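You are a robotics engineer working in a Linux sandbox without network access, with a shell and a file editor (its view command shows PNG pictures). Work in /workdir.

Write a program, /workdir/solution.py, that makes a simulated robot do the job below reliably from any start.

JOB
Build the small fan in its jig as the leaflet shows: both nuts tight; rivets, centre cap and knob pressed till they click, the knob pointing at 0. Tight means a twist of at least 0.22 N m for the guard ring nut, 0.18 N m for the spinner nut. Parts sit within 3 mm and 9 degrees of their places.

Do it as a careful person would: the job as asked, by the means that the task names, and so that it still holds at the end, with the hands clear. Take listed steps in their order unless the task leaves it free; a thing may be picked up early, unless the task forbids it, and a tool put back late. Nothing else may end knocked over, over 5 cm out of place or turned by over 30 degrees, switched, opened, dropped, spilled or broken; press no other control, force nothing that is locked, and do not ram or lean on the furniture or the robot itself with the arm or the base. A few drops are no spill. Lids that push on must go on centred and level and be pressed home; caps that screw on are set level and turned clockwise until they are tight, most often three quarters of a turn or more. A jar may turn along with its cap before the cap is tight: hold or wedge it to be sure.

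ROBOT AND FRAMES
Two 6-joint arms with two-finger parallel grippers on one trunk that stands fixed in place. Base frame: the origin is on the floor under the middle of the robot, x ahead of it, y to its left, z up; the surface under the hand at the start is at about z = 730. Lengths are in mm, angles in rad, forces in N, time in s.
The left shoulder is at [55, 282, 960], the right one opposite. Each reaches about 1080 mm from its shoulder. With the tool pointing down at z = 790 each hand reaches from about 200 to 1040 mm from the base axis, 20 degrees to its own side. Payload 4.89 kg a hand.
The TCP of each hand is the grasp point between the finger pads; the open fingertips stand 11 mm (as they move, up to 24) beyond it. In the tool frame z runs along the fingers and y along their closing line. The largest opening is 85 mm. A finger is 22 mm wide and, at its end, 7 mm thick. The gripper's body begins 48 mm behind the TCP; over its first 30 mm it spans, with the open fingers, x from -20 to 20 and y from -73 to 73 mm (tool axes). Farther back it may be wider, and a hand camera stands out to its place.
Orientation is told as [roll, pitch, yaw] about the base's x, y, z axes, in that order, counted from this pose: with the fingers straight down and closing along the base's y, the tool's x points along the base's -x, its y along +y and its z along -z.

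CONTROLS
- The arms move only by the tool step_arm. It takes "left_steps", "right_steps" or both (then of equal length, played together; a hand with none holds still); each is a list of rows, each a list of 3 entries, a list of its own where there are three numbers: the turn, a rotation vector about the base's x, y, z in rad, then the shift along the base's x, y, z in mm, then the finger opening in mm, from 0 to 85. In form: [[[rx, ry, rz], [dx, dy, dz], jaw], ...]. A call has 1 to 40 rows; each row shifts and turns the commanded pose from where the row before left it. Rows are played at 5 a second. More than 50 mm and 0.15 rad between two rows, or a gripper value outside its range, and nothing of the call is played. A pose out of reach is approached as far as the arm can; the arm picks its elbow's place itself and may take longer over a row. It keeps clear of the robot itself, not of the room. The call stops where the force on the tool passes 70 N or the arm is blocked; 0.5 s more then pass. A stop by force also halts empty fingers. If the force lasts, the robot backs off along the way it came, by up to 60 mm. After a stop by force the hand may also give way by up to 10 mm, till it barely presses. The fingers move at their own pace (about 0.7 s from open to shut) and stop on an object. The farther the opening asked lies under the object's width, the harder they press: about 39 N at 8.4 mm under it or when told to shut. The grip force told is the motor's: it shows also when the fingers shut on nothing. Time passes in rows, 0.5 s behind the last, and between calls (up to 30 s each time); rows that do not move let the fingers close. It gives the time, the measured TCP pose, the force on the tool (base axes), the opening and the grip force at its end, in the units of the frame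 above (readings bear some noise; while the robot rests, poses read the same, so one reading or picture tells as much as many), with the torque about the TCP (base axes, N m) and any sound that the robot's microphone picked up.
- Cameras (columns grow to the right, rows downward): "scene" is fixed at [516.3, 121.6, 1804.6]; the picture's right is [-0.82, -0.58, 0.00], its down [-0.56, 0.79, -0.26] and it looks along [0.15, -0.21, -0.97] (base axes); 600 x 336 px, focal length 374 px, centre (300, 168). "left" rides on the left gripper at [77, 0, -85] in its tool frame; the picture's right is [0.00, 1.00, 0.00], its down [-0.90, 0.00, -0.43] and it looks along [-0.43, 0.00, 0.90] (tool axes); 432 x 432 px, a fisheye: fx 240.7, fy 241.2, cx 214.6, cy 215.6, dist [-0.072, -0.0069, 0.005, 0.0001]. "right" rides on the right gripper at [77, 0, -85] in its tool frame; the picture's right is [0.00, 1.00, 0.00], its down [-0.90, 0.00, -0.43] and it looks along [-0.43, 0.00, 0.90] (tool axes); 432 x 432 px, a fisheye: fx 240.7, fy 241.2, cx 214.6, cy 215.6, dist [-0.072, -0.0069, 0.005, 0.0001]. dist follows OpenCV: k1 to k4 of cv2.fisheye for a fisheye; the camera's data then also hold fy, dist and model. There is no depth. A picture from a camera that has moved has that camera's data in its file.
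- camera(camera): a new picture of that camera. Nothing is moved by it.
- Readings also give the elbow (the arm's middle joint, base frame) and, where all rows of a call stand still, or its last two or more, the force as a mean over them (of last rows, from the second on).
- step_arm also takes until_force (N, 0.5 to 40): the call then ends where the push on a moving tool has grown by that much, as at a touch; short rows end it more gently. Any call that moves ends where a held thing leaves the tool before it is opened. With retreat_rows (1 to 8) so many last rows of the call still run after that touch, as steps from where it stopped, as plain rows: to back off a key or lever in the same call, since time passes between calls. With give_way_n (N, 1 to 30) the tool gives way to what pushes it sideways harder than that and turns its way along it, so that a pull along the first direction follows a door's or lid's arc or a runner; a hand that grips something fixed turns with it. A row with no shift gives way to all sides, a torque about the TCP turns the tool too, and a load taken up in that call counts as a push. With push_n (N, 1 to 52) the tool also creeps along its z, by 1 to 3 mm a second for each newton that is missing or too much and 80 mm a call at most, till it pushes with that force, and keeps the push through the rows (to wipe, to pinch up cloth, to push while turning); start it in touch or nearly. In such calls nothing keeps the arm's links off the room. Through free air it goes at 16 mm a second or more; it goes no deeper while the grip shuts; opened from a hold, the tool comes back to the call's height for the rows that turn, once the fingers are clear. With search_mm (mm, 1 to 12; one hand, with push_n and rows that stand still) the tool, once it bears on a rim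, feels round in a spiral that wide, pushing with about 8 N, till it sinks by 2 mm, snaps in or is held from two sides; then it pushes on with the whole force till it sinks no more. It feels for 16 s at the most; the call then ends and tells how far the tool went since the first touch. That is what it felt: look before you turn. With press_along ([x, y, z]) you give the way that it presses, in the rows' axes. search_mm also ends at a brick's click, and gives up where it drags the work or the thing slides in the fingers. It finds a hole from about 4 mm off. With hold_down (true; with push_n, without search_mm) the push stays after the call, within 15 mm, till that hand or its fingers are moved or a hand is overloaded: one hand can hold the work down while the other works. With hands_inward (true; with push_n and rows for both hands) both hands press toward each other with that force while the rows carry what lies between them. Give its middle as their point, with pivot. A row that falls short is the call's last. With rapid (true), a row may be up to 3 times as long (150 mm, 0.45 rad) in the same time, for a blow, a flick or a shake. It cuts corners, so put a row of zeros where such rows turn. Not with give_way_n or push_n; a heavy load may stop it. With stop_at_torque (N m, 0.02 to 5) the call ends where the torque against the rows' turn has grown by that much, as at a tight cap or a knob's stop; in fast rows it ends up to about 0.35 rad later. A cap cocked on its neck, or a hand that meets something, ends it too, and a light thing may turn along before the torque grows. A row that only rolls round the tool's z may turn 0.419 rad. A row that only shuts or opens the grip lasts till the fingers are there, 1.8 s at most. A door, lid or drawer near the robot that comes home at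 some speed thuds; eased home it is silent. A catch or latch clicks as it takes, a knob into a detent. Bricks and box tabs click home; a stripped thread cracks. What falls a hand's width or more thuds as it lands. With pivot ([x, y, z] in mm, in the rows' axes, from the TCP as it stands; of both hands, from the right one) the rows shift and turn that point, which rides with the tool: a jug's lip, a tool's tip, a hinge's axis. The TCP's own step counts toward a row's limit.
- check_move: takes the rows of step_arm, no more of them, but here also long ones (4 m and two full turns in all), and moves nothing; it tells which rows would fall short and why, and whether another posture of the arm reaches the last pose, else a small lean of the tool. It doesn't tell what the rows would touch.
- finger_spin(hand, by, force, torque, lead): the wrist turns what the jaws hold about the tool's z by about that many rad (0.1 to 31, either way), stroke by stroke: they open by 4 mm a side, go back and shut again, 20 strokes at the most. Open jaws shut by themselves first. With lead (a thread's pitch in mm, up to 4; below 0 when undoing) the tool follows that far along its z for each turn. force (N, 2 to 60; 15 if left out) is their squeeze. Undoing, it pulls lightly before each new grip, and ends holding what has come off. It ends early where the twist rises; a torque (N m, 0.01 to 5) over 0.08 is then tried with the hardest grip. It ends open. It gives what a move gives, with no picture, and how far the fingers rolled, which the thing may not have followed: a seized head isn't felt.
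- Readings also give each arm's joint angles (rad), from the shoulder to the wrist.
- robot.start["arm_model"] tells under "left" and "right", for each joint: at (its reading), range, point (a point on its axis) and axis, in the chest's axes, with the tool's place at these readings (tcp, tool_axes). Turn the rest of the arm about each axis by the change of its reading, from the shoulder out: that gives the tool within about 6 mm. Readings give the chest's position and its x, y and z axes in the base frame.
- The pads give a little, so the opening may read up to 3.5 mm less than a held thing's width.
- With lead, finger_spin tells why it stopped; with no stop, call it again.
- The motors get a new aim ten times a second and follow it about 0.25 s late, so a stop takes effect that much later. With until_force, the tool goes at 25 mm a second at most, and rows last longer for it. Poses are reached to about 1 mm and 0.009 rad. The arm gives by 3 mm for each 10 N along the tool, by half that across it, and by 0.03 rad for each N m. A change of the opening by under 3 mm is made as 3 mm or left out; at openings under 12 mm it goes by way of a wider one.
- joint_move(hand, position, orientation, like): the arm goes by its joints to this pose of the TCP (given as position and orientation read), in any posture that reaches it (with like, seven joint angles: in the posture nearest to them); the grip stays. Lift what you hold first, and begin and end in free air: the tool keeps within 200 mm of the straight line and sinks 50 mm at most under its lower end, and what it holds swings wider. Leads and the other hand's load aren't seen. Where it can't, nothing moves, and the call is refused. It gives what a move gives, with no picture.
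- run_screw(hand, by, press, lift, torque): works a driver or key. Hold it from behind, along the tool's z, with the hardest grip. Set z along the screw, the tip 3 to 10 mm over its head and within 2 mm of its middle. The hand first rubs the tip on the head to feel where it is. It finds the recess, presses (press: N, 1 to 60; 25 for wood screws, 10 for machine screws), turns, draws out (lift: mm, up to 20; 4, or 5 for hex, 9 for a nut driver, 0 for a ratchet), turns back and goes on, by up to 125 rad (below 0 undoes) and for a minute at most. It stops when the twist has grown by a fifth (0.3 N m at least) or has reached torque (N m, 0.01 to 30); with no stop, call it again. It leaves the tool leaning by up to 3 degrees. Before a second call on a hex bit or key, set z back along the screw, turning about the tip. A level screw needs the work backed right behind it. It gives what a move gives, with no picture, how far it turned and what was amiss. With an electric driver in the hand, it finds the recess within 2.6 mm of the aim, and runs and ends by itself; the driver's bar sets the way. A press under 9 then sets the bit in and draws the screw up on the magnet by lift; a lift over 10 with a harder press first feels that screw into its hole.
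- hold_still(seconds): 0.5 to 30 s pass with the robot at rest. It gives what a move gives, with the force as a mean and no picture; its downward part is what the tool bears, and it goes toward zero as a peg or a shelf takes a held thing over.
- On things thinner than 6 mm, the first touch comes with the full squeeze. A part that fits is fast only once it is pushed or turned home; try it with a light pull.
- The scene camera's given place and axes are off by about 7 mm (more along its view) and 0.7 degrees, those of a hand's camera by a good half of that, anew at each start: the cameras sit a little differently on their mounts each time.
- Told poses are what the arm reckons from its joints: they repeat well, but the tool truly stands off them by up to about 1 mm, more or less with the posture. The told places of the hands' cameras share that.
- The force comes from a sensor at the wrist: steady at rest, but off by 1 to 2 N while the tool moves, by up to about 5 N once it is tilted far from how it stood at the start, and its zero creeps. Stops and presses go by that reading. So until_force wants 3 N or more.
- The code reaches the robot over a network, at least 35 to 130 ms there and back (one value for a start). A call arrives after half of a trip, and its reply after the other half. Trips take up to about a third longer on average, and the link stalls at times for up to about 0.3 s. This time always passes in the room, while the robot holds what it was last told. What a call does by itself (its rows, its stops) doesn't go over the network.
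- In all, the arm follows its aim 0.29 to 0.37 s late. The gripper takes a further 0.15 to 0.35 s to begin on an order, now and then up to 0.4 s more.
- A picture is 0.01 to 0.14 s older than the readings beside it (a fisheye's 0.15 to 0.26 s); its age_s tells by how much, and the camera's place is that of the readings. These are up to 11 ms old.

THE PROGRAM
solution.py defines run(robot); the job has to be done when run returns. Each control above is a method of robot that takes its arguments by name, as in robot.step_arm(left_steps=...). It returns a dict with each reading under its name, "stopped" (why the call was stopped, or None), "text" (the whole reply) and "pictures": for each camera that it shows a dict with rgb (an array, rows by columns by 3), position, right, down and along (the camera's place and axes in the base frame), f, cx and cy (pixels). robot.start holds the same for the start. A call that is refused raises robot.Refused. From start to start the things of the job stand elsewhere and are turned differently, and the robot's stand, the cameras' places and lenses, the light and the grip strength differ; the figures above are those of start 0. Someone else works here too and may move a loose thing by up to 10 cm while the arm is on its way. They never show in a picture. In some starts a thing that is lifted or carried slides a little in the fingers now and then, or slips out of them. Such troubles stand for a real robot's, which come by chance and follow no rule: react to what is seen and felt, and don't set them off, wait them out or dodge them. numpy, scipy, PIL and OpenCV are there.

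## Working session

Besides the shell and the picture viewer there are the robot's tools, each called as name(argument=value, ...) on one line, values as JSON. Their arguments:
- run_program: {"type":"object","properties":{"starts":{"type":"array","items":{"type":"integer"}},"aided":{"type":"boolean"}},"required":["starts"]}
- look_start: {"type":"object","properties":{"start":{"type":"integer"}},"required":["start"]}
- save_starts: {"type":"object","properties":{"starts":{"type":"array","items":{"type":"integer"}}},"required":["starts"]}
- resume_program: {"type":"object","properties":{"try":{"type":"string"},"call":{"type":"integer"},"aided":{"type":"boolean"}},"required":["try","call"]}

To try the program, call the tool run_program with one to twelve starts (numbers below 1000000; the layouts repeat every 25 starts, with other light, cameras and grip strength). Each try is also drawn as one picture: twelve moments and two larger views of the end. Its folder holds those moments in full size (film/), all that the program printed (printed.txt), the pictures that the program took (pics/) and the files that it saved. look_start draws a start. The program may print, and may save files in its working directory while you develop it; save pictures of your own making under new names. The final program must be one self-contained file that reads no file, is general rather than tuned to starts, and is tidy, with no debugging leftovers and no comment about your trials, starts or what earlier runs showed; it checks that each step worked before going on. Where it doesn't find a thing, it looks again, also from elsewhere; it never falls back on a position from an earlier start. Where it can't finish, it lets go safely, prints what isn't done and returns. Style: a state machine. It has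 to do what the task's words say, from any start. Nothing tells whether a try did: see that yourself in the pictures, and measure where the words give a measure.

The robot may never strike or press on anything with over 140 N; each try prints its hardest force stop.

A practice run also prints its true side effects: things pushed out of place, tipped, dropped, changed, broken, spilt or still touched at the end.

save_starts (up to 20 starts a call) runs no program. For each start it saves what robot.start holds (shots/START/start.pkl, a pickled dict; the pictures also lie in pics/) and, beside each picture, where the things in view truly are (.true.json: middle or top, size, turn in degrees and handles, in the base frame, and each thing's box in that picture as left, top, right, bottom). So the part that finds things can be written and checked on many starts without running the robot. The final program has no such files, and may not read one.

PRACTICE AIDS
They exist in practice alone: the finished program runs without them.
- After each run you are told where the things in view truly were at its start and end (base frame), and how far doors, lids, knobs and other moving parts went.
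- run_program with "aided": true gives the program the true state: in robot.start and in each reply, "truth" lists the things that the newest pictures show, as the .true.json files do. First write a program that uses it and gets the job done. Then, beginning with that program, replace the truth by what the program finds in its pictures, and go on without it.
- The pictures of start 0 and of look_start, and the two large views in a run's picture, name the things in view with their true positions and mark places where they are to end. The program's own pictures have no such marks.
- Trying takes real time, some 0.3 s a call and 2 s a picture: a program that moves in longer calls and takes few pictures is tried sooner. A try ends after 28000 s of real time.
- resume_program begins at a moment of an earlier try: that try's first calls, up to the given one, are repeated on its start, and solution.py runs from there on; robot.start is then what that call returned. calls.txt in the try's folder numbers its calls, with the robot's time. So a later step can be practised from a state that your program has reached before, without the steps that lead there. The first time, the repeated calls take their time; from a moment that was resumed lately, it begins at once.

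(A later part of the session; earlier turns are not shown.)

```bash
cd /workdir && cat src/d_jig.py && head -c 22000 src/e_parts.py
```

```text
# ---------------------------------------------------------------- the jig

BOARD_TOP, BOARD_X, BOARD_Y = 9.0, (-225.0, 115.0), 400.0
TABLE_FRONT, WALL_Y = -262.0, -600.0
RAISED = 45.0        # a part whose middle is higher than this is on the fan
MOTOR_TOP, MOTOR_RADIUS = 83.0, 43.3
DIAL, DIAL_RADIUS = np.array([-168.0, 0.0, 45.7]), 32.2
POST_ANGLES = np.pi / 4 + np.arange(4) * np.pi / 2
POSTS, POST_TOP = heading(POST_ANGLES) * 121.5, 125.0
RIVET_SEAT, RACK_TOP = 120.0, 23.0
RACK_HOLES = [(x, y) for x in (-149.5, -194.5) for y in (-335.0, -378.0)]
HOLDERS = [(-211.5, -105.5 - 78.0 * k, 17.5) for k in range(3)]
# What is fixed, as boxes (x from, x to, y from, y to, top) and as rings (x, y, inner, outer radius, top).
FIXED_BOXES = np.array([(TABLE_FRONT, 900, -900, 900, 0), (*BOARD_X, -BOARD_Y, BOARD_Y, BOARD_TOP),
                        (-208, -136, -393, -320, RACK_TOP),
                        *((x - 8, x + 50, y - 4, y + 5, z) for x, y, z in HOLDERS),
                        *((x + 3, x + 15, y - 8, y + 9, 24) for x, y, _ in HOLDERS),
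                        (-180, -156, -60, 60, 26), (-14, 14, -60, 60, 28),
                        (170, 900, -900, 900, 110), (230, 900, -900, 900, 300)])
FIXED_RINGS = np.array([(0, 0, 0, 46, MOTOR_TOP + 1), (0, 0, 28, 33, 89), (0, 0, 0, 12, 99), (0, 0, 0, 8, 116),
                        (0, 0, 0, 3, 130), (-60, 0, 0, 22, 50), (-100, 0, 0, 36, 48), (-135, 0, 0, 42, 46),
                        (-168, 0, 0, 44, 46), (-168, 0, 0, 3, 58),
                        *((x, y, 0, 10, POST_TOP) for x, y, _ in POSTS)])


def spanned(*circles):
    """Points on level circles, each given as x, y, radius and height."""
    return np.vstack([heading(np.arange(12) * np.pi / 6) * radius + [x, y, z] for x, y, radius, z in circles])


FAN_BASE = spanned((-168, 0, 43, 9), (-168, 0, 43, 46), (-60, 0, 22, 50))
MOTOR, SHAFT = spanned((0, 0, 46, 9), (0, 0, 46, 84)), spanned((0, 0, 12, 87), (0, 0, 12, 99), (0, 0, 3, 130))
POST_BODIES = [spanned((x, y, 10, 9), (x, y, 10, POST_TOP)) for x, y, _ in POSTS]


def on_board(x, y):
    return (x > BOARD_X[0]) & (x < BOARD_X[1]) & (np.abs(y) < BOARD_Y)


def dial_shape(eye):
    return [circle("green", np.zeros(3), DIAL_RADIUS, 48)]


def jig_shape(eye):
    holes = [circle("dark", post + UP * POST_TOP, 4.9, 12) for post in POSTS]
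    return [circle("grey", UP * MOTOR_TOP, MOTOR_RADIUS, 48), circle("green", DIAL, DIAL_RADIUS, 48), *holes]


def spot_jig(view, table):
    """The jig's pose from one picture: a green dial in a white base, and the motor's face beside it."""
    middle = view.eye + [110, 0, 0]
    (green, grey), seen, points = view.plan(pose([*middle[:2], table + DIAL[2]]), 330, 3.0, ("lime", "grey"))
    pale = np.clip(grey + 0.45, 0, 0.3) / 0.3 * seen
    leafy = np.clip(green / 0.15, 0, 1) * seen
    score = disc_mean(leafy, 9) * disc_mean(pale * (1 - leafy), 14, 11.5)
    best = (0.0, None)
    for cell in peaks(score, 15, 0.15):
        dial, _ = fit([view], dial_shape, pose(points[cell]), [10, 10, 1, 0.01, 0.01, 0.01], (6, 4, 3, 2), search=5)
        guesses = [pose(dial[:3, 3], yaw=yaw) @ pose(-DIAL) for yaw in np.arange(-0.6, 0.61, 0.02)]
        for guess in sorted(guesses, key=lambda T: -view.best_offset(T, jig_shape(None), 2)[1])[:5]:
            T, share = fit([view], jig_shape, guess, [10, 10, 8, 0.01, 0.01, 0.05], (5, 4, 3, 2), search=3)
            best = max(best, (share, T), key=lambda item: item[0])
    return best[1] if best[0] > 0.45 else None


def calibrate(views_by_hand, jig):
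    """Each camera's true seat on its hand, and the jig's pose, from pictures taken at different turns."""
    edges = joined(jig_shape(None))
    views = [(k, view) for k, group in enumerate(views_by_hand) for view in group]
    mount_sigma, jitter_sigma = [5, 5, 5, 0.01, 0.01, 0.01], [0.2, 0.2, 0.2, 0.0005, 0.0005, 0.0005]
    hands = len(views_by_hand)
    sigma = np.r_[[20, 20, 10, 1e-4, 1e-4, 0.05], mount_sigma * hands, jitter_sigma * len(views)]
    x = np.zeros(len(sigma))

    def cameras(x):
        steps = x[6:].reshape(-1, 6)
        return [nudged(view.told, steps[k] + steps[hands + n]) for n, (k, view) in enumerate(views)]

    for number, reach in enumerate((5, 4, 3, 2, 1.5)):
        T, sought = nudged(jig, x[:6]), []
        for n, ((_, view), camera) in enumerate(zip(views, cameras(x))):
            view.place(camera)
            offset = view.best_offset(T, edges, 18)[0] if number == 0 else 0.0
            for edge in edges:
                found, across, good, _ = view.seek(T, edge, reach, offset)
                sought.append((n, edge.points[good], found[good], across[good]))

        def misses(x):
            T, placed = nudged(jig, x[:6]), cameras(x)
            return np.concatenate([np.sum((views[n][1].project(apply(T, points), placed[n]) - found) * across, 1)
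                                   for n, points, found, across in sought])

        x = solve(misses, sigma, x, 6.0 if number == 0 else 0.3 * reach)
    borne_out = np.sum(np.abs(misses(x)) < 0.7) / (len(views) * sum(len(edge.points) for edge in edges))
    T = nudged(jig, x[:6])
    return x[6:6 + 6 * hands].reshape(-1, 6), level(T, T[2, 3]), borne_out


# ---------------------------------------------------------------- the parts

# tool: the tool's pose in the part's frame.  builds: whether the grasp serves to build the part in, and
# not just to move it.  short: how far above its seat the part may be let go.  slack: how much further the
# fingers may shut if the part turns square to them.
Grasp = namedtuple("Grasp", "cost tool width builds short slack", defaults=(True, 0.0, 0.0))
# Where fingers can close on a part in any attitude: the point between them and their closing line.
Nip = namedtuple("Nip", "cost point across width slack", defaults=(0.0,))


def pinch(point, yaw, lean, width, side=0.0):
    """The tool's pose with the point on the line of its fingertips, that far to the camera's side."""
    return tool_pose(point, yaw, lean) @ pose([-side, 0, -fingertip(width)])


class Part:
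    """A round part that is held by its sides.  Its frame lies in the middle of its underside."""

    folds = 0            # it looks the same after each of so many turns; 0 for any turn
    grip_yaws = (0.0,)   # the turns of the tool with which it is gripped, but for those of its folds
    most_lean = 0.3      # how far the tool may lean as it is built in
    offset = np.zeros(3)  # from half its height to the middle of its bulk
    give = (8, 8, 0.6, 0.02, 0.02, 0.3)  # how far it may lie from a guess
    viewing = 150.0      # how far the camera keeps from it for a close look
    hollow = 0.0         # the radius of the round hole in its underside
    play = 0.06          # how far it may turn about the tool's axis as the fingers shut
    overturns = True     # whether it can come to lie upside down
    stays_on_side = True
    fallen_colour = None  # the feature that sets it off wherever it may fall, if that is not its colour

    def __init__(self, name, colour, radius, height, width, lowest):
        self.name, self.colour, self.radius, self.height = name, colour, radius, height
        self.width, self.lowest = width, lowest
        self.middle, self.sole = UP * height / 2 + self.offset, radius - 0.5
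        self.tint = (self.fallen_colour or colour) + "ness"

    def outline(self, eye):
        return drum(self.colour, self.radius - 0.2, 0, self.height, eye) + self.crown(self.radius - 0.3, eye)

    def crown(self, radius, eye):
        """The stretch of its top's rim, or from below its underside's, that is seen against its own side."""
        rim = circle("any", UP * self.height, radius, 36) if eye[2] > 0 else circle("any", 0, self.sole, 36)
        return [subset(rim, (np.sum(rim.outward * unit(eye - rim.points), 1) > 0.12)
                       & (abs(eye[2] - self.height / 2) > self.height))]

    def marks(self, eye):
        """The edges that tell how it is turned."""
        return []

    def shape(self, eye):
        return self.outline(eye) + self.marks(eye)

    def underside_marks(self):
        return [circle("dark", 0, self.hollow, int(20 + self.hollow))] if self.hollow else []

    def any_outline(self, eye):
        """The outline from any side and against any background."""
        return recoloured(self.outline(eye), "any") if self.fallen_colour == "black" else self.outline(eye)

    def silhouette(self, eye):
        """The edges of the patch of colour that it makes."""
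        return self.any_outline(eye)

    def any_side(self, eye):
        """With it, the marks that tell its top from its underside."""
        steep = unit(eye - self.middle)[2]
        marks = self.marks(eye) if steep > 0.4 else self.underside_marks() if steep < -0.4 else []
        return self.any_outline(eye) + marks

    def pattern(self, mean):
        """How much a spot looks like it; mean(feature, inner, outer, z) is that of a ring around the spot."""
        return mean("greenness", 0, 21, self.height) - mean("greenness", 29, 34, self.height / 2)

    def plane(self):
        """The height at which the pattern is looked for."""
        return self.height

    def body(self):
        """Points that span it."""
        rim = heading(np.arange(12) * np.pi / 6) * self.radius
        return np.vstack([rim, rim + UP * self.height])

    def solids(self):
        """Sets of points that span what cannot be seen through, the largest first."""
        return [self.body()]

    def heart(self):
        """The middle of its largest patch of colour."""
        return self.middle

    def skin(self):
        """Points all over it."""
        rim = heading(np.arange(36) * np.pi / 18) * self.width / 2
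        return np.vstack([rim + UP * z for z in np.linspace(0, self.height, 4)])

    def stack(self, P):
        """The room that it takes, as upright rings."""
        centre = apply(P, self.middle)
        radius = self.radius + self.height / 2 * np.sin(tilt_of(P))
        return [(*centre[:2], 0, radius, apply(P, self.body())[:, 2].max())]

    def turns(self, P):
        count = self.folds or 24
        return [P @ pose(yaw=2 * np.pi * k / count) for k in range(count)]

    def attitudes(self, count=160, yaws=(0.0,)):
        """Rotations spread over all the ways in which it may come to rest after a fall."""
        return [Rotation.from_euler("zyz", [yaw, tilt, 2.4 * k]).as_matrix()
                for k, tilt in enumerate(np.arccos(np.linspace(1, -1, count))) for yaw in yaws]

    def grasps(self, P):
        return [Grasp(abs(lean) + 0.3 * min(1.0, abs(lean) / self.most_lean),
                      pinch(UP * (self.lowest + (11 - abs(20 * lean)) * np.sin(abs(lean))), yaw, lean, self.width,
                            20 * lean), self.width, abs(lean) <= self.most_lean)
                for lean in (0.0, 0.02, 0.045, 0.1, -0.1, 0.2, -0.2, 0.3, -0.3) for yaw in self.grip_yaws]

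    def nips(self):
        lines = heading(np.arange(12) * np.pi / 6)
        return ([Nip(0.0, self.middle, line, self.width) for line in heading(np.arange(12) * np.pi / 12)]
                + [Nip(0.5, self.middle + line * (self.width / 2 - 6), UP, self.height) for line in lines])

    def lies(self):
        """The ways to let go of it on the board, so that it falls upright or stays on its side: cost, and its up."""
        lies, body, ways = [(0.0, UP)], self.body(), heading(np.arange(24) * np.pi / 12)
        for tilt, way in product(np.arange(0.3, 1.5, 0.08), ways):
            up, downhill = way * np.sin(tilt) + UP * np.cos(tilt), way * np.cos(tilt) - UP * np.sin(tilt)
            lever = self.middle - body[np.argmin(body @ up)]
            overhang = np.arctan2(lever @ downhill, lever @ up)
            lies += [(tilt + 0.2 + 4 * max(0.0, 0.3 - overhang), up)] * int(overhang > 0.08)
        return lies + [(2.5, way) for way in ways] * self.stays_on_side

    def rests(self, floor, P):
        """The poses in which it may be set down on the floor (a level pose) when it now lies at P."""
        return [floor @ pose(yaw=yaw_of(P))]

    def settled(self, P):
        """How it lies after it has been set down at P."""
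        return P

    def seated(self, P):
        """How it lies after it has been let go in its seat."""
        return P

    def guesses(self, cell, spot):
        """How it may lie, seen at the spot: flat, or sloping from the board's edge down to the table."""
        x, y, _ = apply(inverse(cell.jig), spot)
        around = heading(np.arange(180) * np.pi / 90)
        borne = on_board(x + self.radius * around[:, 0], y + self.radius * around[:, 1])
        beyond = self.radius * np.cos(np.pi * borne.mean())
        poses = [cell.in_jig([x, y, floor]) for floor, likely in (
            (BOARD_TOP, beyond < 2.2), (0.0, beyond > self.radius - 3)) if likely]
        if beyond > 0.3 and borne.any():
            slope = 0.4
            for _ in range(6):
                overhang = self.radius + (beyond - self.height / 2 * np.sin(slope)) / np.cos(slope)
                slope = np.arcsin(min(0.7, BOARD_TOP / overhang))
            middle = pose([x, y, self.radius * np.sin(slope) + self.height / 2 * np.cos(slope)],
                          turn(unit(np.cross(around[borne].sum(0), UP)) * slope))
            poses.append(cell.jig @ middle @ pose(-self.middle))
        return poses


class RingNut(Part):
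    most_lean = 0.05
    overturns = False
    fallen_colour = "black"

    def outline(self, eye):
        bore = [circle(self.colour, UP * self.height * (eye[2] > 0), 12.6, 32, inward=True)]
        return drum(self.colour, self.radius, 0, self.height, eye, 32) + bore * int(abs(unit(eye)[2]) > 0.3)

    def shape(self, eye):
        return recoloured(self.outline(eye), "any")

    def silhouette(self, eye):
        return drum(self.tint, self.radius, 0, self.height, eye, 32)

    def pattern(self, mean):
        darker = np.clip((mean("light", 14, 19, 14) - mean("light", 0, 9, 14)) / 0.35, 0, 1)
        filled = mean("greyness", 0, 5, 7) * (1 - darker)
        return mean("greyness", 14, 19, 14) - np.maximum(filled, mean("greyness", 27, 32, 7))

    def skin(self):
        return np.vstack([super().skin(), super().skin() * [0.6, 0.6, 1]])

    def nips(self):
        return super().nips() + [Nip(0.8, line * 16.0 + UP * z, line, 11.0)
                                 for line in heading(np.arange(12) * np.pi / 6) for z in (2.0, 12.0)]


class Hub(Part):
    folds = 3
    grip_yaws = np.arange(8) * np.pi / 12

    def marks(self, eye):
        z = self.height
        slot = polygon("dark", [(19, 5.25, z), (10.3, 5.25, z), (10.3, -5.25, z), (19, -5.25, z)], 2.5, False)
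        return repeated(slot, 3) + self.bore(z)

    def underside_marks(self):
        return self.bore(0.0)

    def bore(self, z):
        return repeated([segment("dark", (4.4, -6, z), (4.4, 6, z), (1, 0, 0), 6)], 3)

    def pattern(self, mean):
        return super().pattern(mean) * np.clip((mean("light", 20, 23, 18) - mean("light", 0, 18, 18)) / 0.1, 0, 1)


class Cap(Part):
    hollow = 21.3

    def outline(self, eye):
        return drum("green", 24.3, 0, self.height - 2.0, eye) + self.crown(23.0, eye)

    def pattern(self, mean):
        holes = mean("light", 19, 22, 16) - mean("light", 0, 18, 16)
        return super().pattern(mean) * np.clip(2 - holes / 0.05, 0, 1)


class Spinner(Part):
    most_lean = 0.05
    hollow = 2.5
    stays_on_side = False

    def outline(self, eye):
        return (beside(drum("grey", self.radius, 0, 2.5, eye), eye, 16.0, 2.5, self.height)
                + beside(drum("grey", 15.7, 2.5, self.height, eye, 36), eye, self.radius + 0.5, 0, 2.5)
                + self.crown(13.6, eye) * int(eye[2] > 0))

    def any_outline(self, eye):
        rim = circle("any", UP * 19.5, 15.3, 36)
        sight = rim.points - eye
        before_flange = np.linalg.norm(rim.points + sight * 17 / abs(sight[:, 2:]) - UP * 2.5, axis=1) < 19
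        return self.outline(eye) + [subset(rim, before_flange & (np.sum(rim.outward * sight, 1) > 0))]

    def pattern(self, mean):
        whiteness = np.clip(2 + (mean("light", 0, 13, 21) - mean("light", 27, 32, 3)) / 0.2, 0, 1)
        solid = np.minimum(mean("greyness", 0, 8, 14), mean("greyness", 15, 19, 3))
        return whiteness * solid - mean("greyness", 27, 32, 3)

    def plane(self):
        return 8.0

    def body(self):
        rim = heading(np.arange(12) * np.pi / 6)
        return np.vstack([rim * self.radius, rim * self.width / 2 + UP * self.height])

    def skin(self):
        return np.vstack([super().skin(), heading(np.arange(36) * np.pi / 18) * self.radius + UP * 1.5])

    def nips(self):
        return [Nip(cost, UP * z, line, width) for cost, z, width in ((0.0, 13.0, self.width), (0.3, 2.0, 42.0))
                for line in heading(np.arange(12) * np.pi / 12)]


class Knob(Part):
    folds = 1
    grip_yaws = (np.arange(8) + 0.5) * np.pi / 4
    hollow = 3.0
    play = 0.01
    fallen_colour = "black"

    def outline(self, eye):
        return drum("grey", 15.0, 0, self.height - 1.5, eye, 40) + self.crown(13.6, eye)

    def silhouette(self, eye):
        return drum(self.tint, 15.0, 0, self.height - 1.5, eye, 40)

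    def marks(self, eye):
        return polygon("light", [(-1.3, -4.3, self.height), (13, 0, self.height), (-1.3, 4.3, self.height)], 1.5)

    def pattern(self, mean):
        return mean("greyness", 0, 12, 16) - mean("greyness", 19, 24, 8)


class Guard(Part):
    """The basket and the grille: each has a rim with four tabs."""

    folds = 4
    grip_yaws = np.arange(6) * np.pi / 12
    viewing = 240.0
    give = (16, 16, 3, 0.03, 0.03, 0.3)
    tab_reach, hole_circle = 132.0, 120.6
    overturns = False
    fallen_colour = "grey"

    def tabs(self):
        return heading(POST_ANGLES) * self.hole_circle

    def body(self):
        rings = [heading(np.arange(24) * np.pi / 12) * radius + UP * z for radius, z in self.underside]
        return np.vstack([*rings, heading(POST_ANGLES) * self.tab_reach + UP * self.tab_floor])

    def solids(self):
        rim = [[heading(angle + side) * radius + UP * z for side in (0, np.pi / 12) for radius in (107, 110)
                for z in (self.underside[-1][1], self.profile[-1][2])] for angle in np.arange(24) * np.pi / 12]
        return [spanned((0, 0, *self.profile[0][1:])), *np.array(rim),
                *(spanned((x, y, self.tab_radius, self.tab_top)) for x, y, _ in self.tabs())]

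    def heart(self):
        return UP * self.profile[0][2]

    def stack(self, P):
        base = P[2, 3] + self.radius * np.sin(tilt_of(P))
        return ([(*P[:2, 3], inner, outer, base + top) for inner, outer, top in self.profile]
                + [(*tab[:2], 0, self.tab_radius, base + self.tab_top) for tab in apply(P, self.tabs())])

    def hides(self, points, eye):
        """Whether its wires hide these points of its rim from the eye."""
        sight = eye - points
        rise, inward = sight[..., 2] * self.bulge, -np.sum(sight * unit(points * [1, 1, 0]), -1)
        return (rise > 0) & (rise < 0.7 * inward)

    def border(self, eye):
        """The edges that stay in sight when more is built on it."""
        return self.rim(eye) + self.tab_edges()

    def tab_outlines(self, colour, half, z):
        corners = [(self.radius + 3, -half, z), (self.tab_reach, -half, z), (self.tab_reach, half, z),
                   (self.radius + 3, half, z)]
        edges = [*polygon(colour, corners, 5, False),
                 circle("any", np.array([self.hole_circle, 0, self.tab_floor]), 3.3, 8, inward=True)]
        R = turn(UP * np.pi / 4)
        return repeated([Edge(edge.feature, *(part @ R.T for part in edge[1:])) for edge in edges], 4)

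    def nips(self):
        return []

    def guesses(self, cell, spot):
        return [pose([*spot[:2], cell.jig[2, 3] + BOARD_TOP])]


class Basket(Guard):
    play = 0.01
    bulge, rim_height, tab_floor, tab_top, tab_radius = -1, 44.0, 44.0, 50.0, 18.0
    underside = ((43, 0), (80, 10), (110, 33))
    profile = ((0, 46, 3), (46, 58, 6), (58, 68, 9), (68, 77, 12), (77, 85, 16), (85, 92, 21), (92, 98, 27),
               (98, 110, 45))

    def outline(self, eye):
        return self.rim(eye) + [circle("any", UP * 3, 13.0, 20, inward=True), circle("grey", UP * 3, 43.0, 24)]

    def rim(self, eye):
        rim = circle("grey", UP * 45, self.radius, 60)
        return [subset(rim, np.sum(rim.outward * (eye - rim.points), 1) < 0)]

    def tab_edges(self):
        return self.tab_outlines("grey", 13.0, 47.0)

    def marks(self, eye):
        return self.tab_edges() + repeated([circle("any", np.array([30.5, 0, 3]), 3.0, 6, inward=True)], 4)

    def pattern(self, mean):
        return mean("greyness", 17, 40, 3) - np.maximum(mean("greyness", 0, 8, 2), mean("greyness", 70, 100, 15))

    def plane(self):
        return 3.0

    def grasps(self, P):
        return [Grasp(abs(lean) + abs(angle), pinch(heading(angle) * 108 + UP * 35, angle + flip, lean, 3.0), 3.0)
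                for lean in (0.0, 0.15, -0.15) for angle in (0.0, np.pi / 12, -np.pi / 12)
                for flip in (np.pi / 2, -np.pi / 2)]


class Grille(Guard):
    bulge, rim_height, tab_floor, tab_top, tab_radius = 1, 5.0, 3.0, 3.0, 14.0
    underside = ((110, 0),)
    profile = ((0, 21, 43), (21, 80, 26), (80, 97, 21), (97, 104, 15), (104, 110, 9))

    def outline(self, eye):
        return self.rim(eye) + [circle("any", UP * self.height, 20.0, 24)]

    def rim(self, eye):
        return [subset(edge, ~self.hides(edge.points, eye)) for edge in drum("green", self.radius, 0, 8.5, eye, 72)]

    def tab_edges(self):
        return self.tab_outlines("green", 8.8, 2.0)

    def marks(self, eye):
        return self.tab_edges()

    def pattern(self, mean):
        return 1.5 * (mean("greenness", 104, 110, 6) - mean("greenness", 115, 121, 6))

    def plane(self):
        return 6.0


class Blade(Part):
    """Its frame lies under the middle of its foot, with x along the rib."""

    folds = 1
    offset = np.array([53.0, 0.0, -2.5])
    viewing = 140.0
    play = 0.01
    stays_on_side = False
    across, normal = np.array([0.0, 0.96, 0.28]), np.array([0.0, -0.28, 0.96])     # of its plate

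    def plate(self):
        half = np.array([28.0, 28.4, 31.3, 31.9, 29.5, 27.4, 26.8, 27.9])
        points = [53, 0, 0] + heading(np.radians(np.arange(-140, 141, 20))) * np.r_[half[:0:-1], half][:, None]
        return points + UP * (4.5 + 0.29 * points[:, 1:2])

    def foot(self, eye):
        """The foot's top with the root of the rib, and those upright edges that stand against the background."""
        z = self.height
        corners = [(4, 1.4, z), (4, 5, z), (-4, 5, z), (-4, -5, z), (4, -5, z), (4, -1.4, z)]
        edges = polygon("any", corners, 1.2, False)
        edges += [segment("any", (5, s * 1.4, z), (14, s * 1.4, z), (0, s, 0), 5) for s in (-1, 1)]
        if eye[0] < -20 and abs(eye[1]) < 15:
            edges += [segment("lime", (-4, s * 5, 3), (-4, s * 5, z), (0, s, 0), 4) for s in (-1, 1)]
        return edges

    def outline(self, eye):
        return self.foot(eye) + polygon("green", self.plate(), 4, False)

    def any_outline(self, eye):
        above = (eye - self.middle) @ self.normal > 0
        rib = (block("any", (8, -1.4, 4.7), (45, 1.4, self.height), eye, 2.0) if above
               else [segment("any", (12, 0, 3.5), (48, 0, 3.5), (0, 1, 0), 18)])
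        foot = block("green", (-4, -5, 0), (4, 5, self.height), eye, 1.5)
        plate = np.vstack([(17, -6, 2.8), self.plate(), (17, 6, 6.2)])
        return rib + foot + polygon("green", plate, 4, False)

    def pattern(self, mean):
        return mean("greenness", 0, 24, 5) - mean("greenness", 35, 40, 5)

    def plane(self):
        return 13.0

    def root(self):
        """Points that span the foot and the root of the rib."""
        return np.array([(x, s * y, z) for x, y in ((-4, 5), (4, 5), (25, 2)) for s in (-1, 1)
                         for z in (0, self.height)])

    def body(self):
        return np.vstack([self.plate(), self.root()])

    def solids(self):
        return [self.plate(), self.root()]

    def skin(self):
        rim = np.vstack([(17, -6, 2.8), self.plate(), (17, 6, 6.2)])
        plate = [rim + share * (self.middle - rim) for share in (0, 0.15, 0.3, 0.5, 0.75)]
        rib = [(x, 0, z) for x in np.arange(4, 46, 4) for z in (4, 9, self.height)]
        return np.vstack([*plate, (rim[1:] + rim[:-1]) / 2, rib, self.root()[:8]])

    def stack(self, P):
        top = apply(P, self.body())[:, 2].max()
        return [(*apply(P, [x, 0, 8])[:2], 0, radius, top) for x, radius in ((0, 7), (14, 8), (32, 19), (53, 30))]

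    def nips(self):
        """By its rib or its foot, also somewhat askew; across its plate; by the faces of its plate."""
        nips = []
        for roll in (0.0, 0.3, -0.3, 0.55, -0.55):
            line, cost = turn([roll, 0, 0])[:, 1], 1.5 * abs(roll)
            span = np.ptp(self.root()[:8] @ line)
            nips += [Nip(cost, np.array([x, 0, 13.5]), line, self.width) for x in (12, 21, 32)]
            nips += [Nip(0.6 * cost + 0.2, UP * 7.25, line, span, span - 10.0)]
        for yaw, roll in product((0.0, 0.4, -0.4, 0.8, -0.8), (0.0, 0.25, -0.25)):
            line = unit(self.across * np.cos(yaw) + [np.sin(yaw), 0, 0] + self.normal * roll)
            reaches = (self.plate() - self.middle) @ line
            nips += [Nip(3.0 + 0.3 * abs(yaw) + abs(roll), self.middle + line * (reaches.max() + reaches.min()) / 2,
                         line, np.ptp(reaches))]
        return nips + [Nip(0.5, self.middle + (x, 0, 0) + y * self.across, self.normal, 2.0)
                       for x, y in ((18, 0), (12, 16), (12, -16), (0, 19), (0, -19))]

    def grasps(self, P):
        return [Grasp(abs(lean), pinch([23, 0, self.lowest + 7 * np.sin(abs(lean))], yaw, lean, self.width),
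                      self.width, yaw == 0) for yaw in (0, np.pi) for lean in (0.0, 0.08, 0.16, 0.24)]

    def attitudes(self):
        return super().attitudes(70, np.arange(20) * np.pi / 10)

    def rests(self, floor, P):
        return [self.lying(floor, yaw) for yaw in (0.0, 0.7, -0.7, 1.4, -1.4)]

    def lying(self, floor, yaw):
        """The blade on its foot and the low edge of its plate, with its middle over the floor's origin."""
        return floor @ pose(UP * 4.3, yaw=yaw) @ pose(axes=turn([-0.22, 0.025, 0])) @ pose(-self.middle)

    def seated(self, P):
        return P @ pose(axes=turn([0, 0.08, 0]))

    def guesses(self, cell, spot):
        held = [cell.in_jig(place) for place in HOLDERS]
        near = [P for P in held if np.linalg.norm((apply(P, self.middle) - spot)[:2]) < 14]
        floor = pose([*spot[:2], cell.jig[2, 3] + BOARD_TOP])
        return near or [self.lying(floor, yaw) for yaw in np.arange(0, 2 * np.pi, 0.12)]


class Rivet(Part):
    """Its frame lies at the tip of its shank, with z toward the head."""

    offset = UP * 5.0
    give = (8, 8, 0.7, 0.04, 0.04, 0.3)
    viewing = 135.0
    play = 0.02

    def outline(self, eye):
        shank = (flanks("black", (2.8, 4.5), (2.8, 12), eye, 1.1) + flanks("black", (1.5, 1.2), (2.8, 4.5), eye, 1.1)
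       
```

```bash
cd /workdir && tail -c +22001 src/e_parts.py; cat src/f_find.py
```

```text
          + drum("black", 1.3, 0.9, 1.2, eye, 8)[1:2])
        return beside(drum("black", 7.0, 12, 24, eye, 28), eye, 3.2, 0, 12) + beside(shank, eye, 7.6, 11.5, 24.5)

    def pattern(self, mean):
        darker = np.clip((mean("black", 0, 5, 17) - mean("black", 13, 18, 17)) / 0.8, 0, 1)
        return darker * np.clip(2 * mean("greyness", 0, 5, 17), 0, 1)

    def plane(self):
        return 9.0

    def body(self):
        rim = heading(np.arange(8) * np.pi / 4)
        return np.vstack([rim * radius + UP * z for radius, z in ((2, 0), (7, 12), (7, 24))])

    def stack(self, P):
        head, shank = apply(P, [UP * 18, UP * 5])
        lying = np.sin(tilt_of(P))
        return [(*head[:2], 0, 7 + 2 * lying, head[2] + 7), (*shank[:2], 0, 3 + 2 * lying, shank[2] + 5)]

    def guesses(self, cell, spot):
        x, y, z = apply(inverse(cell.jig), spot)
        poses = [P for P in cell.sockets() if np.linalg.norm(apply(P, self.middle) - spot) < 17]
        if z > RAISED:
            return poses
        belly = np.array([(2.8, 0, 2), (2.8, 0, 6), (2.8, 0, 10), (7, 0, 15), (7, 0, 21),
                          *((0, y, z) for y in (-7, 7) for z in (12, 24))])
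        around = apply(cell.jig, [(x + dx, y + dy, 0) for dx in (-5, 5) for dy in (-5, 5)])
        for floor in set(np.round(np.clip(cell.ground(around, ()) - cell.jig[2, 3], 0, RACK_TOP), 1)):
            if floor < RACK_TOP:
                poses.append(self.lying(cell.in_jig([x, y, floor]), np.pi))
            for yaw in np.arange(24) * np.pi / 12:
                for tilt in (1.59, 1.75, 1.9, 2.05, 2.2):
                    P = self.lying(cell.in_jig([x, y, floor], yaw), tilt)
                    if np.all(apply(P, belly)[:, 2] > cell.ground(apply(P, belly), (), -2.5) - 1.0):
                        poses.append(P)
                        break
        return poses

    def lying(self, floor, tilt):
        """The rivet with its head on the floor, its belly (x) down and its shank toward the floor's -x."""
        return floor @ pose(UP * 7 * (np.sin(tilt) - np.cos(tilt)), turn([0, tilt, 0])) @ pose(-self.middle)

    def nips(self):
        return [Nip(0.0, UP * 18.0, line, self.width) for line in heading(np.arange(12) * np.pi / 12)]

    def lies(self):
        return [(abs(tilt - 1.59), way * np.sin(tilt) + UP * np.cos(tilt))
                for tilt in (0.6, 1.1, 1.59, 2.0) for way in heading(np.arange(24) * np.pi / 12)]

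    def rests(self, floor, P):
        tilt = 2.05 if tilt_of(P) > 2.6 else 1.59
        return [self.lying(floor @ pose(yaw=yaw), tilt) for yaw in np.arange(8) * np.pi / 4] + [floor]

    def settled(self, P):
        floor = apply(P, self.middle) - UP * 7 * (np.sin(tilt_of(P)) - np.cos(tilt_of(P)))
        return self.lying(pose(floor, yaw=np.arctan2(P[1, 2], P[0, 2])), 1.59)

    def turns(self, P):
        if 0.5 < tilt_of(P) < 2.6:
            return [P @ pose(yaw=np.arctan2(-P[2, 1], -P[2, 0]))]
        return super().turns(P)

    def grasps(self, P):
        tilt, head = tilt_of(P), self.width
        if tilt <= 0.5:
            leans = ((0, 0), (0, 4), (0, -4), (0.15, 4), (0.3, 6), (0.4, 7), (0.5, 7), (0.6, 7), (-0.3, -6))
            return [Grasp(abs(lean) + 0.02 * abs(side),
                          pinch(UP * (self.lowest + (11 - abs(side)) * np.sin(abs(lean))), 0, lean, head, side),
                          head, True, 2.5) for lean, side in leans]
        if tilt >= 2.6:
            return [Grasp(abs(lean), pinch(UP * (22 - 18 * abs(lean)), yaw, np.pi + lean, head, side), head, False)
                    for side in (6.5, -6.5) for yaw in (0, np.pi) for lean in (0, 0.1, -0.1)]
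        return self.crosswise(tilt)

    def crosswise(self, tilt):
        """Grasps from above on a lying rivet; the one that leaves its head to the other hand serves to build."""
        # Each way: its cost, the gripped place on the axis, the pads' offset from it, their turn, the width.
        ways = [(0.3 + 0.02 * abs(off), 18.0, [off, 0], 0, self.width) for off in (0, -5, 5, 9, 12)]
        ways += [(0.9, 8.0, [off, 0], 0, 5.6) for off in (-8.5, -12)]
        ways += [(0.7 + 0.03 * abs(off), 12.4, [0, off], np.pi / 2, 23.2) for off in (0, 6, -6, 8, -8) if tilt < 1.72]
        ways = [(cost + 2 * abs(skew), z, off, yaw + flip + skew, width)
                for cost, z, off, yaw, width in ways for flip in (0, np.pi) for skew in (0, 0.22, -0.22)]
        leans = ([0, 0, 0], [0.1, 0, 0], [-0.1, 0, 0], [0, 0.1, 0], [0, -0.1, 0])
        return [Grasp(cost + 0.12 * (4.8 - depth) + 3 * np.linalg.norm(lean),
                      pose(UP * z, turn([0, -tilt, 0]) @ turn(lean)) @ pinch([*off, -depth], yaw, 0, width),
                      width, cost == 0 and tilt < 1.72)
                for cost, z, off, yaw, width in [(0, 8.0, [-8.5, 0], np.pi, 5.6), *ways]
                for depth in (4.8, 2.5) for lean in leans]


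BASKET = Basket("basket", "grey", 109.3, 50.0, 3.0, 35.0)
RING_NUT = RingNut("guard ring nut", "grey", 21.2, 14.0, 42.5, 5.0)
HUB = Hub("hub", "green", 24.5, 18.0, 49.0, 6.0)
BLADE = Blade("blade", "green", 30.0, 14.5, 2.8, 9.6)
SPINNER = Spinner("spinner nut", "grey", 21.0, 21.0, 31.0, 7.0)
GRILLE = Grille("grille", "green", 109.3, 43.0, 40.0, 31.0)
RIVET = Rivet("rivet", "black", 7.0, 24.0, 14.0, 16.0)
CAP = Cap("centre cap", "green", 24.5, 16.0, 49.0, 4.0)
KNOB = Knob("knob", "grey", 16.0, 16.0, 29.5, 4.0)


# ---------------------------------------------------------------- finding the parts

# A part that has tumbled may lie any way up, or lean on something.
Found = namedtuple("Found", "part pose trust tumbled", defaults=(False,))
LEAST_TRUST, GUESS, SURE = 0.4, 0.45, 2.0


def is_guess(found):
    """Whether only a patch of colour has been seen of it."""
    return found.tumbled and found.trust <= GUESS


def spots(cell, view, part):
    """The places in the view that look like the part, best first."""
    size, reach = (1.5 if part is RIVET else 2.0 if part.radius < 50 else 3.0), min(part.radius, 40.0)
    names = ("greyness", "greenness", "light", "black")
    centre = [*(view.eye + view.camera[:3, 2] * 120)[:2], cell.jig[2, 3] + BOARD_TOP + part.plane()]
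    half = (0.8 if part is RIVET else 1.0) * (view.eye[2] - centre[2]) + part.radius
    maps, seen, points = view.plan(pose(centre), min(360.0, half), size, names)
    x, y, _ = np.moveaxis(apply(inverse(cell.jig), points), -1, 0)

    def mean(name, inner, outer, _):
        ring = outer / size, inner / size - (inner == 0)
        known = seen & ((x > TABLE_FRONT) | (inner < reach))
        return disc_mean(maps[names.index(name)] * known, *ring) / np.maximum(disc_mean(known, *ring), 0.2)

    in_sight = disc_mean(seen, part.radius / size) > (0.5 if isinstance(part, Guard) else 0.85)
    score = part.pattern(mean) * in_sight * (x > TABLE_FRONT - 12) * (x < 170) * (np.abs(y) < -WALL_Y - 30)
    return [points[k] for k in peaks(score, 1.5 * reach / size, 0.25, 8 if part is RIVET else 4)]


def likeness(view, part, P):
    """How well the colours in and around the part, at that pose, are those of its pattern."""
    def mean(name, inner, outer, z):
        radii = np.sqrt(np.linspace(inner ** 2, outer ** 2, 7)[1::2])
        ring = (radii[:, None, None] * heading(np.arange(30) * np.pi / 15)).reshape(-1, 3)
        centre = part.middle * [1, 1, 0] + UP * z
        points = apply(P, centre) + ring if part is RIVET else apply(P, centre + ring)
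        pixels = view.project(points)
        seen = view.shows(pixels)
        return view.sample(name, pixels[seen]).mean() if seen.any() else 0.0

    return float(np.clip(part.pattern(mean) / 0.55, 0, 1))


def best_turn(views, part, P, span, marks=None):
    """The pose turned about its own axis, by up to the span either way, so that its marks are borne out best."""
    turns = [P @ pose(yaw=yaw) for yaw in np.arange(-span, span, min(0.07, 2.0 / part.radius))]
    return max(turns, key=lambda T: sum(
        view.best_offset(T, joined((marks or part.marks)(apply(inverse(T), view.eye))), 0)[1] for view in views))


def locate(views, part, guesses, search):
    """The part's pose that the views bear out best, starting from the guesses."""
    def promise(P):
        return sum(view.best_offset(P, joined(part.outline(apply(inverse(P), view.eye))), search, 2.0)[1]
                   for view in views)

    def explains(found):
        points = sum(len(edge.points) for view in views
                     for edge in part.outline(apply(inverse(found.pose), view.eye)))
        return (found.trust - 0.3) * points

    give, fits = part.give, []
    for guess in sorted(guesses, key=promise, reverse=True)[:3]:
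        about = pose(apply(guess, part.middle))
        P, share = fit(views, part.outline, guess, give, (5, 4, 3, 2, 1.5), search, about)
        if part.marks(views[0].eye):
            P = best_turn(views, part, P, np.pi / part.folds)
            P, share = fit(views, part.shape, P, give, (3, 2, 1.5), about=pose(apply(P, part.middle)))
        fits.append(Found(part, P, share * np.mean([likeness(view, part, P) for view in views])))
    return max(fits, key=explains, default=Found(part, pose(), 0.0))


def best_fit(*fits):
    return max(fits, key=lambda result: result[1])


def fit_turning(views, part, shape, guess, give, span, **options):
    """Like fit, but with a scan of the turns within the span: the few marks of a guard are easily missed."""
    P, share = fit(views, shape, guess, give, **options)
    if not isinstance(part, Guard):
        return P, share
    return best_fit((P, share), fit(views, shape, best_turn(views, part, P, span), give, **options))


def colouring(views, part, P):
    """How well the colour is the part's (0 to 1), at those points inside it that the views show."""
    inside, colours = apply(P, 0.25 * part.heart() + 0.75 * part.solids()[0]), []
    for view in views:
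        pixels = view.project(inside)
        colours += [*view.sample(part.tint, pixels[view.shows(pixels)])]
    return sum(colours) / max(len(colours), 10)


def judged(views, part, P, share, tumbled=False):
    """The part at that pose, trusted by the share of its edges that is borne out and by its colour."""
    return Found(part, P, share * min(1.15, 1.4 * colouring(views, part, P)), tumbled)


def fit_near(views, part, guess, give, search):
    """The part as found by a fit that starts at the guess, or by one that first scans around it."""
    return judged(views, part, *best_fit(*(fit(views, part.shape, guess, give, (4, 3, 2, 1.5), pixels)
                                           for pixels in (0, search))))


def in_hand(view, part, shape, held):
    """How the part sits in the fingers: its pose in the tool frame."""
    pads, give = view.tool @ pose([0, 0, fingertip(view.opening) - 5]), (1.0, 0.5, 0.4, 0.01, 0.012, part.play)
    P, share = fit_turning([view], part, shape, view.tool @ held, give, 0.15, about=pads)
    if share < 0.4 and isinstance(part, Guard):
        P, share = best_fit((P, share), *(fit_turning([view], part, shape, raised(view.tool @ held, -slid), give,
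                                                      0.15, about=pads) for slid in (3.0, 6.0, 9.0)))
    return inverse(view.tool) @ P if share > 0.3 else held


def centre_of(found):
    return apply(found.pose, found.part.middle)


def coincide(found, other):
    reach = max(9.0, 0.7 * min(found.part.radius, other.part.radius))
    return np.linalg.norm(centre_of(found) - centre_of(other)) < reach


def distinct(candidates, least):
    """The most trusted of the candidates, such that no two take the same room."""
    kept = []
    for found in sorted(candidates, key=lambda found: -found.trust):
        if found.trust > least and all(np.linalg.norm((centre_of(found) - centre_of(other))[:2])
                                       > 0.7 * (found.part.radius + other.part.radius) for other in kept):
            kept.append(found)
    return kept


def things_in(cell, view, parts):
    """The parts of these kinds that lie loose in the view."""
    return [locate([view], part, part.guesses(cell, spot), 6) for part in parts for spot in spots(cell, view, part)]


# ---------------------------------------------------------------- finding a part that has tumbled

def rim_score(view, part, tries, blur):
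    """How much of a guard's rim the view bears out, for each try: the place of the rim's middle, and a tilt."""
    around, axes = heading(np.arange(32) * np.pi / 16), turn(-tries[:, 3:])
    scale = view.focal[0] / np.linalg.norm(tries[:, :3].mean(0) - view.eye)
    size, colour = (1 + round(blur * scale),) * 2, view.features[part.colour + "ness"] * view.free
    broad = cv2.morphologyEx(colour, cv2.MORPH_OPEN, np.ones((1 + 2 * round(7 * scale),) * 2))
    telling = view.free * (cv2.dilate(broad, np.ones((3, 3))) < 0.5).astype(np.float32)
    band = cv2.blur(cv2.dilate(colour * telling, np.ones(size)), size)
    solid = cv2.blur(cv2.erode(view.features[part.tint] * view.free, np.ones((3, 3))), size)
    heart = around[::4] * 0.8 * part.profile[0][1] + part.heart() - UP * part.rim_height
    rim, heart = (view.project(tries[:, None, :3] + points @ axes) for points in (around * (part.radius - 1.5), heart))
    across = (np.roll(rim, 1, 1) - np.roll(rim, -1, 1))[..., ::-1] * [1, -1]
    across *= np.sign(np.sum(across * (rim - rim.mean(1, keepdims=True)), (1, 2), keepdims=True))
    beyond = read((1 - band) * view.free, rim + unit(across) * (2 * blur + 3) * scale)
    shown = ~part.hides(around * part.radius, (view.eye - tries[:, None, :3]) @ axes.transpose(0, 2, 1))
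    length = np.linalg.norm(across, axis=2) / (scale * part.radius * np.pi / 8)
    borne_out = (read(band, rim) * beyond - 0.2 * read(telling, rim)) * shown * np.minimum(length, 1.0)
    return borne_out.mean(1) + 0.3 * read(solid, heart).mean(1)


def hoop(views, part, near, floor, tilt):
    """The pose of a guard, near that point and that tilt, that suits the views best: a search that narrows."""
    chance = np.random.default_rng(0)
    tilts = np.abs(chance.normal(tilt, 0.18, 40000))
    tries = np.c_[near + chance.normal(size=(len(tilts), 3)) * [70, 70, 60],
                  heading(chance.uniform(0, 2 * np.pi, len(tilts))) * tilts[:, None]]
    tries[:, 2] = np.maximum(tries[:, 2] * (tilts < 0.9), floor + part.radius * np.sin(tilts))
    for blur in (11.0, 9.0, 7.0, 5.0, 3.5, 2.5, 2.0):
        best = tries[np.argsort(sum(rim_score(view, part, tries, blur) for view in views))[-300:]]
        tries = np.repeat(best, 25, 0) + chance.normal(size=(7500, 6)) * blur * [0.5, 0.5, 0.7, 0.006, 0.006, 0]
    return pose(best[-1, :3], turn(best[-1, 3:])) @ pose(-UP * part.rim_height)


def strays(cell, view, part):
    """The places, nearest first, at which the view shows a patch of the part's colour that nothing known explains."""
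    view, table = cell.unexplained(view, part), cell.jig[2, 3]
    (colour,), seen, points = view.plan(pose([*view.eye[:2], table + 15]), 280, 2.0, [part.tint])
    x, y, _ = np.moveaxis(apply(inverse(cell.jig), points), -1, 0)
    colour *= seen & (x > TABLE_FRONT) & (x < 170) & (np.abs(y) < -WALL_Y - 30)
    solid = cv2.morphologyEx(colour, cv2.MORPH_OPEN, np.ones((4, 4), np.uint8))
    rays = [np.linspace(view.eye, points[k], 80) for k in peaks(disc_mean(solid, min(part.radius, 24) / 2), 22, 0.3)]
    return [ray[np.argmax(ray[:, 2] < np.maximum(cell.ground(ray, cell.rings()) + 8, table + 16))] for ray in rays]


def blob(cell, views, part, near):
    """The place near that one at which the views agree best on a patch of the part's colour."""
    steps = np.arange(-60, 61, 4.0)
    places = np.stack(np.meshgrid(steps, steps, np.arange(-130, 81, 5.0)), -1).reshape(-1, 3)
    score = np.exp(-np.sum((places / [120, 120, 400]) ** 2, 1)) * (places[:, 2] > cell.jig[2, 3] - near[2])
    for view in (cell.unexplained(view, part) for view in views):
        radius = min(part.radius, 24) * view.focal[0] / np.linalg.norm(near - view.eye)
        solid = cv2.morphologyEx(view.features[part.tint] * view.free, cv2.MORPH_OPEN, np.ones((5, 5), np.uint8))
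        score *= 0.05 + read(disc_mean(solid, radius), view.project(near + places))
    return near + places[np.argmax(score)]


def evidence(cell, views, found):
    """The edge points that the views bear out, less those that they do not; sinking in or floating counts against."""
    part, P, total = found.part, found.pose, 0.0
    for view in views:
        for edge in joined(part.any_side(apply(inverse(P), view.eye))):
            pixels, _, good, seen = view.seek(P, edge, 1.5)
            good &= np.linalg.norm(pixels - view.project(apply(P, edge.points)), axis=1) < 1.2
            total += np.sum(good) - np.sum(seen & ~good)
    points = apply(P, part.body())
    sunk = np.max(cell.floor(points) - points[:, 2])
    afloat = np.min(points[:, 2] - cell.ground(points, [ring for other in cell.loose + cell.built
                                                        if not coincide(found, other)
                                                        for ring in other.part.stack(other.pose)], 3.0))
    return total / len(views) - 6 * max(0.0, sunk - 2.5) - 2 * np.clip(afloat - 2.5, 0, 10)


def locate_tumbled(cell, views, part, spot):
    """The pose of a part that lies with its heart near the spot, any way up."""
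    def promise(P):
        return sum(view.best_offset(P, joined(part.silhouette(apply(inverse(P), view.eye))), 16, 4.0)[1]
                   for view in views)

    def refit(shape, P, give, reaches, search=0):
        return judged(views, part, *fit(views, shape, P, give, reaches, search, pose(apply(P, part.middle))), True)

    guesses = sorted((pose(spot, R) @ pose(-part.heart()) for R in part.attitudes()), key=promise)[-12:]
    rough = sorted((refit(part.silhouette, P, (15, 15, 15, 0.2, 0.2, 0.2), (7, 5, 4, 3), 16) for P in guesses),
                   key=lambda found: found.trust)[-4:]
    flip = pose(part.middle, turn([np.pi, 0, 0])) @ pose(-part.middle)
    poses = [P for found in rough for P in (found.pose, found.pose @ flip) if part.overturns or P[2, 2] > 0]
    if part.marks(views[0].eye):
        poses = [best_turn(views, part, P, np.pi / part.folds, part.any_side) for P in poses]
    fits = [refit(part.any_side, P, (4, 4, 4, 0.1, 0.1, 0.1), (4, 3, 2, 1.5)) for P in poses]
    return max(fits, key=lambda found: evidence(cell, views, found))


def locate_guard(cell, views, part, near):
    """The pose of a guard that lies near that point at any tilt."""
    fits = []
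    for tilt in (0.0, 0.5, 1.05):
        P = hoop(views, part, near, cell.jig[2, 3] + BOARD_TOP, tilt)
        P, _ = fit(views, part.outline, P, (6, 6, 6, 0.06, 0.06, 0.01), (5, 4, 3), about=pose(apply(P, part.middle)))
        P = best_turn(views, part, P, np.pi / part.folds)
        fits.append(judged(views, part, *fit(views, part.shape, P, (3, 3, 3, 0.03, 0.03, 0.1), (3, 2, 1.5)), True))
    return max(fits, key=lambda found: found.trust)


def reconsider(cell, views, usual, spot):
    """The part as it was found in one of its usual poses, unless the views speak for another."""
    def attempt(place):
        unhidden = [cell.down_to(view, place[2]) for view in views]
        return locate_tumbled(cell, unhidden, part, place), unhidden

    part = usual.part
    attempts = [attempt(spot)]
    if attempts[0][0].trust < 0.6:       # it may lie on top of what was thought to hide it
        attempts.append(attempt(spot + UP * 15))
    other, views = max(attempts, key=lambda result: result[0].trust)
    if tilt_of(other.pose) < 0.5 and not cell.is_raised(other):
        again = locate(views, part, part.guesses(cell, centre_of(other)), 6)
        usual = max(usual, again, key=lambda found: found.trust)
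    alike = (np.linalg.norm(centre_of(usual) - centre_of(other)) < 3.5
             and usual.pose[:3, 2] @ other.pose[:3, 2] > np.cos(0.25))
    better = not alike and evidence(cell, views, other) > evidence(cell, views, usual) + 4
    return other if other.trust > LEAST_TRUST and (better or usual.trust <= LEAST_TRUST) else usual
```

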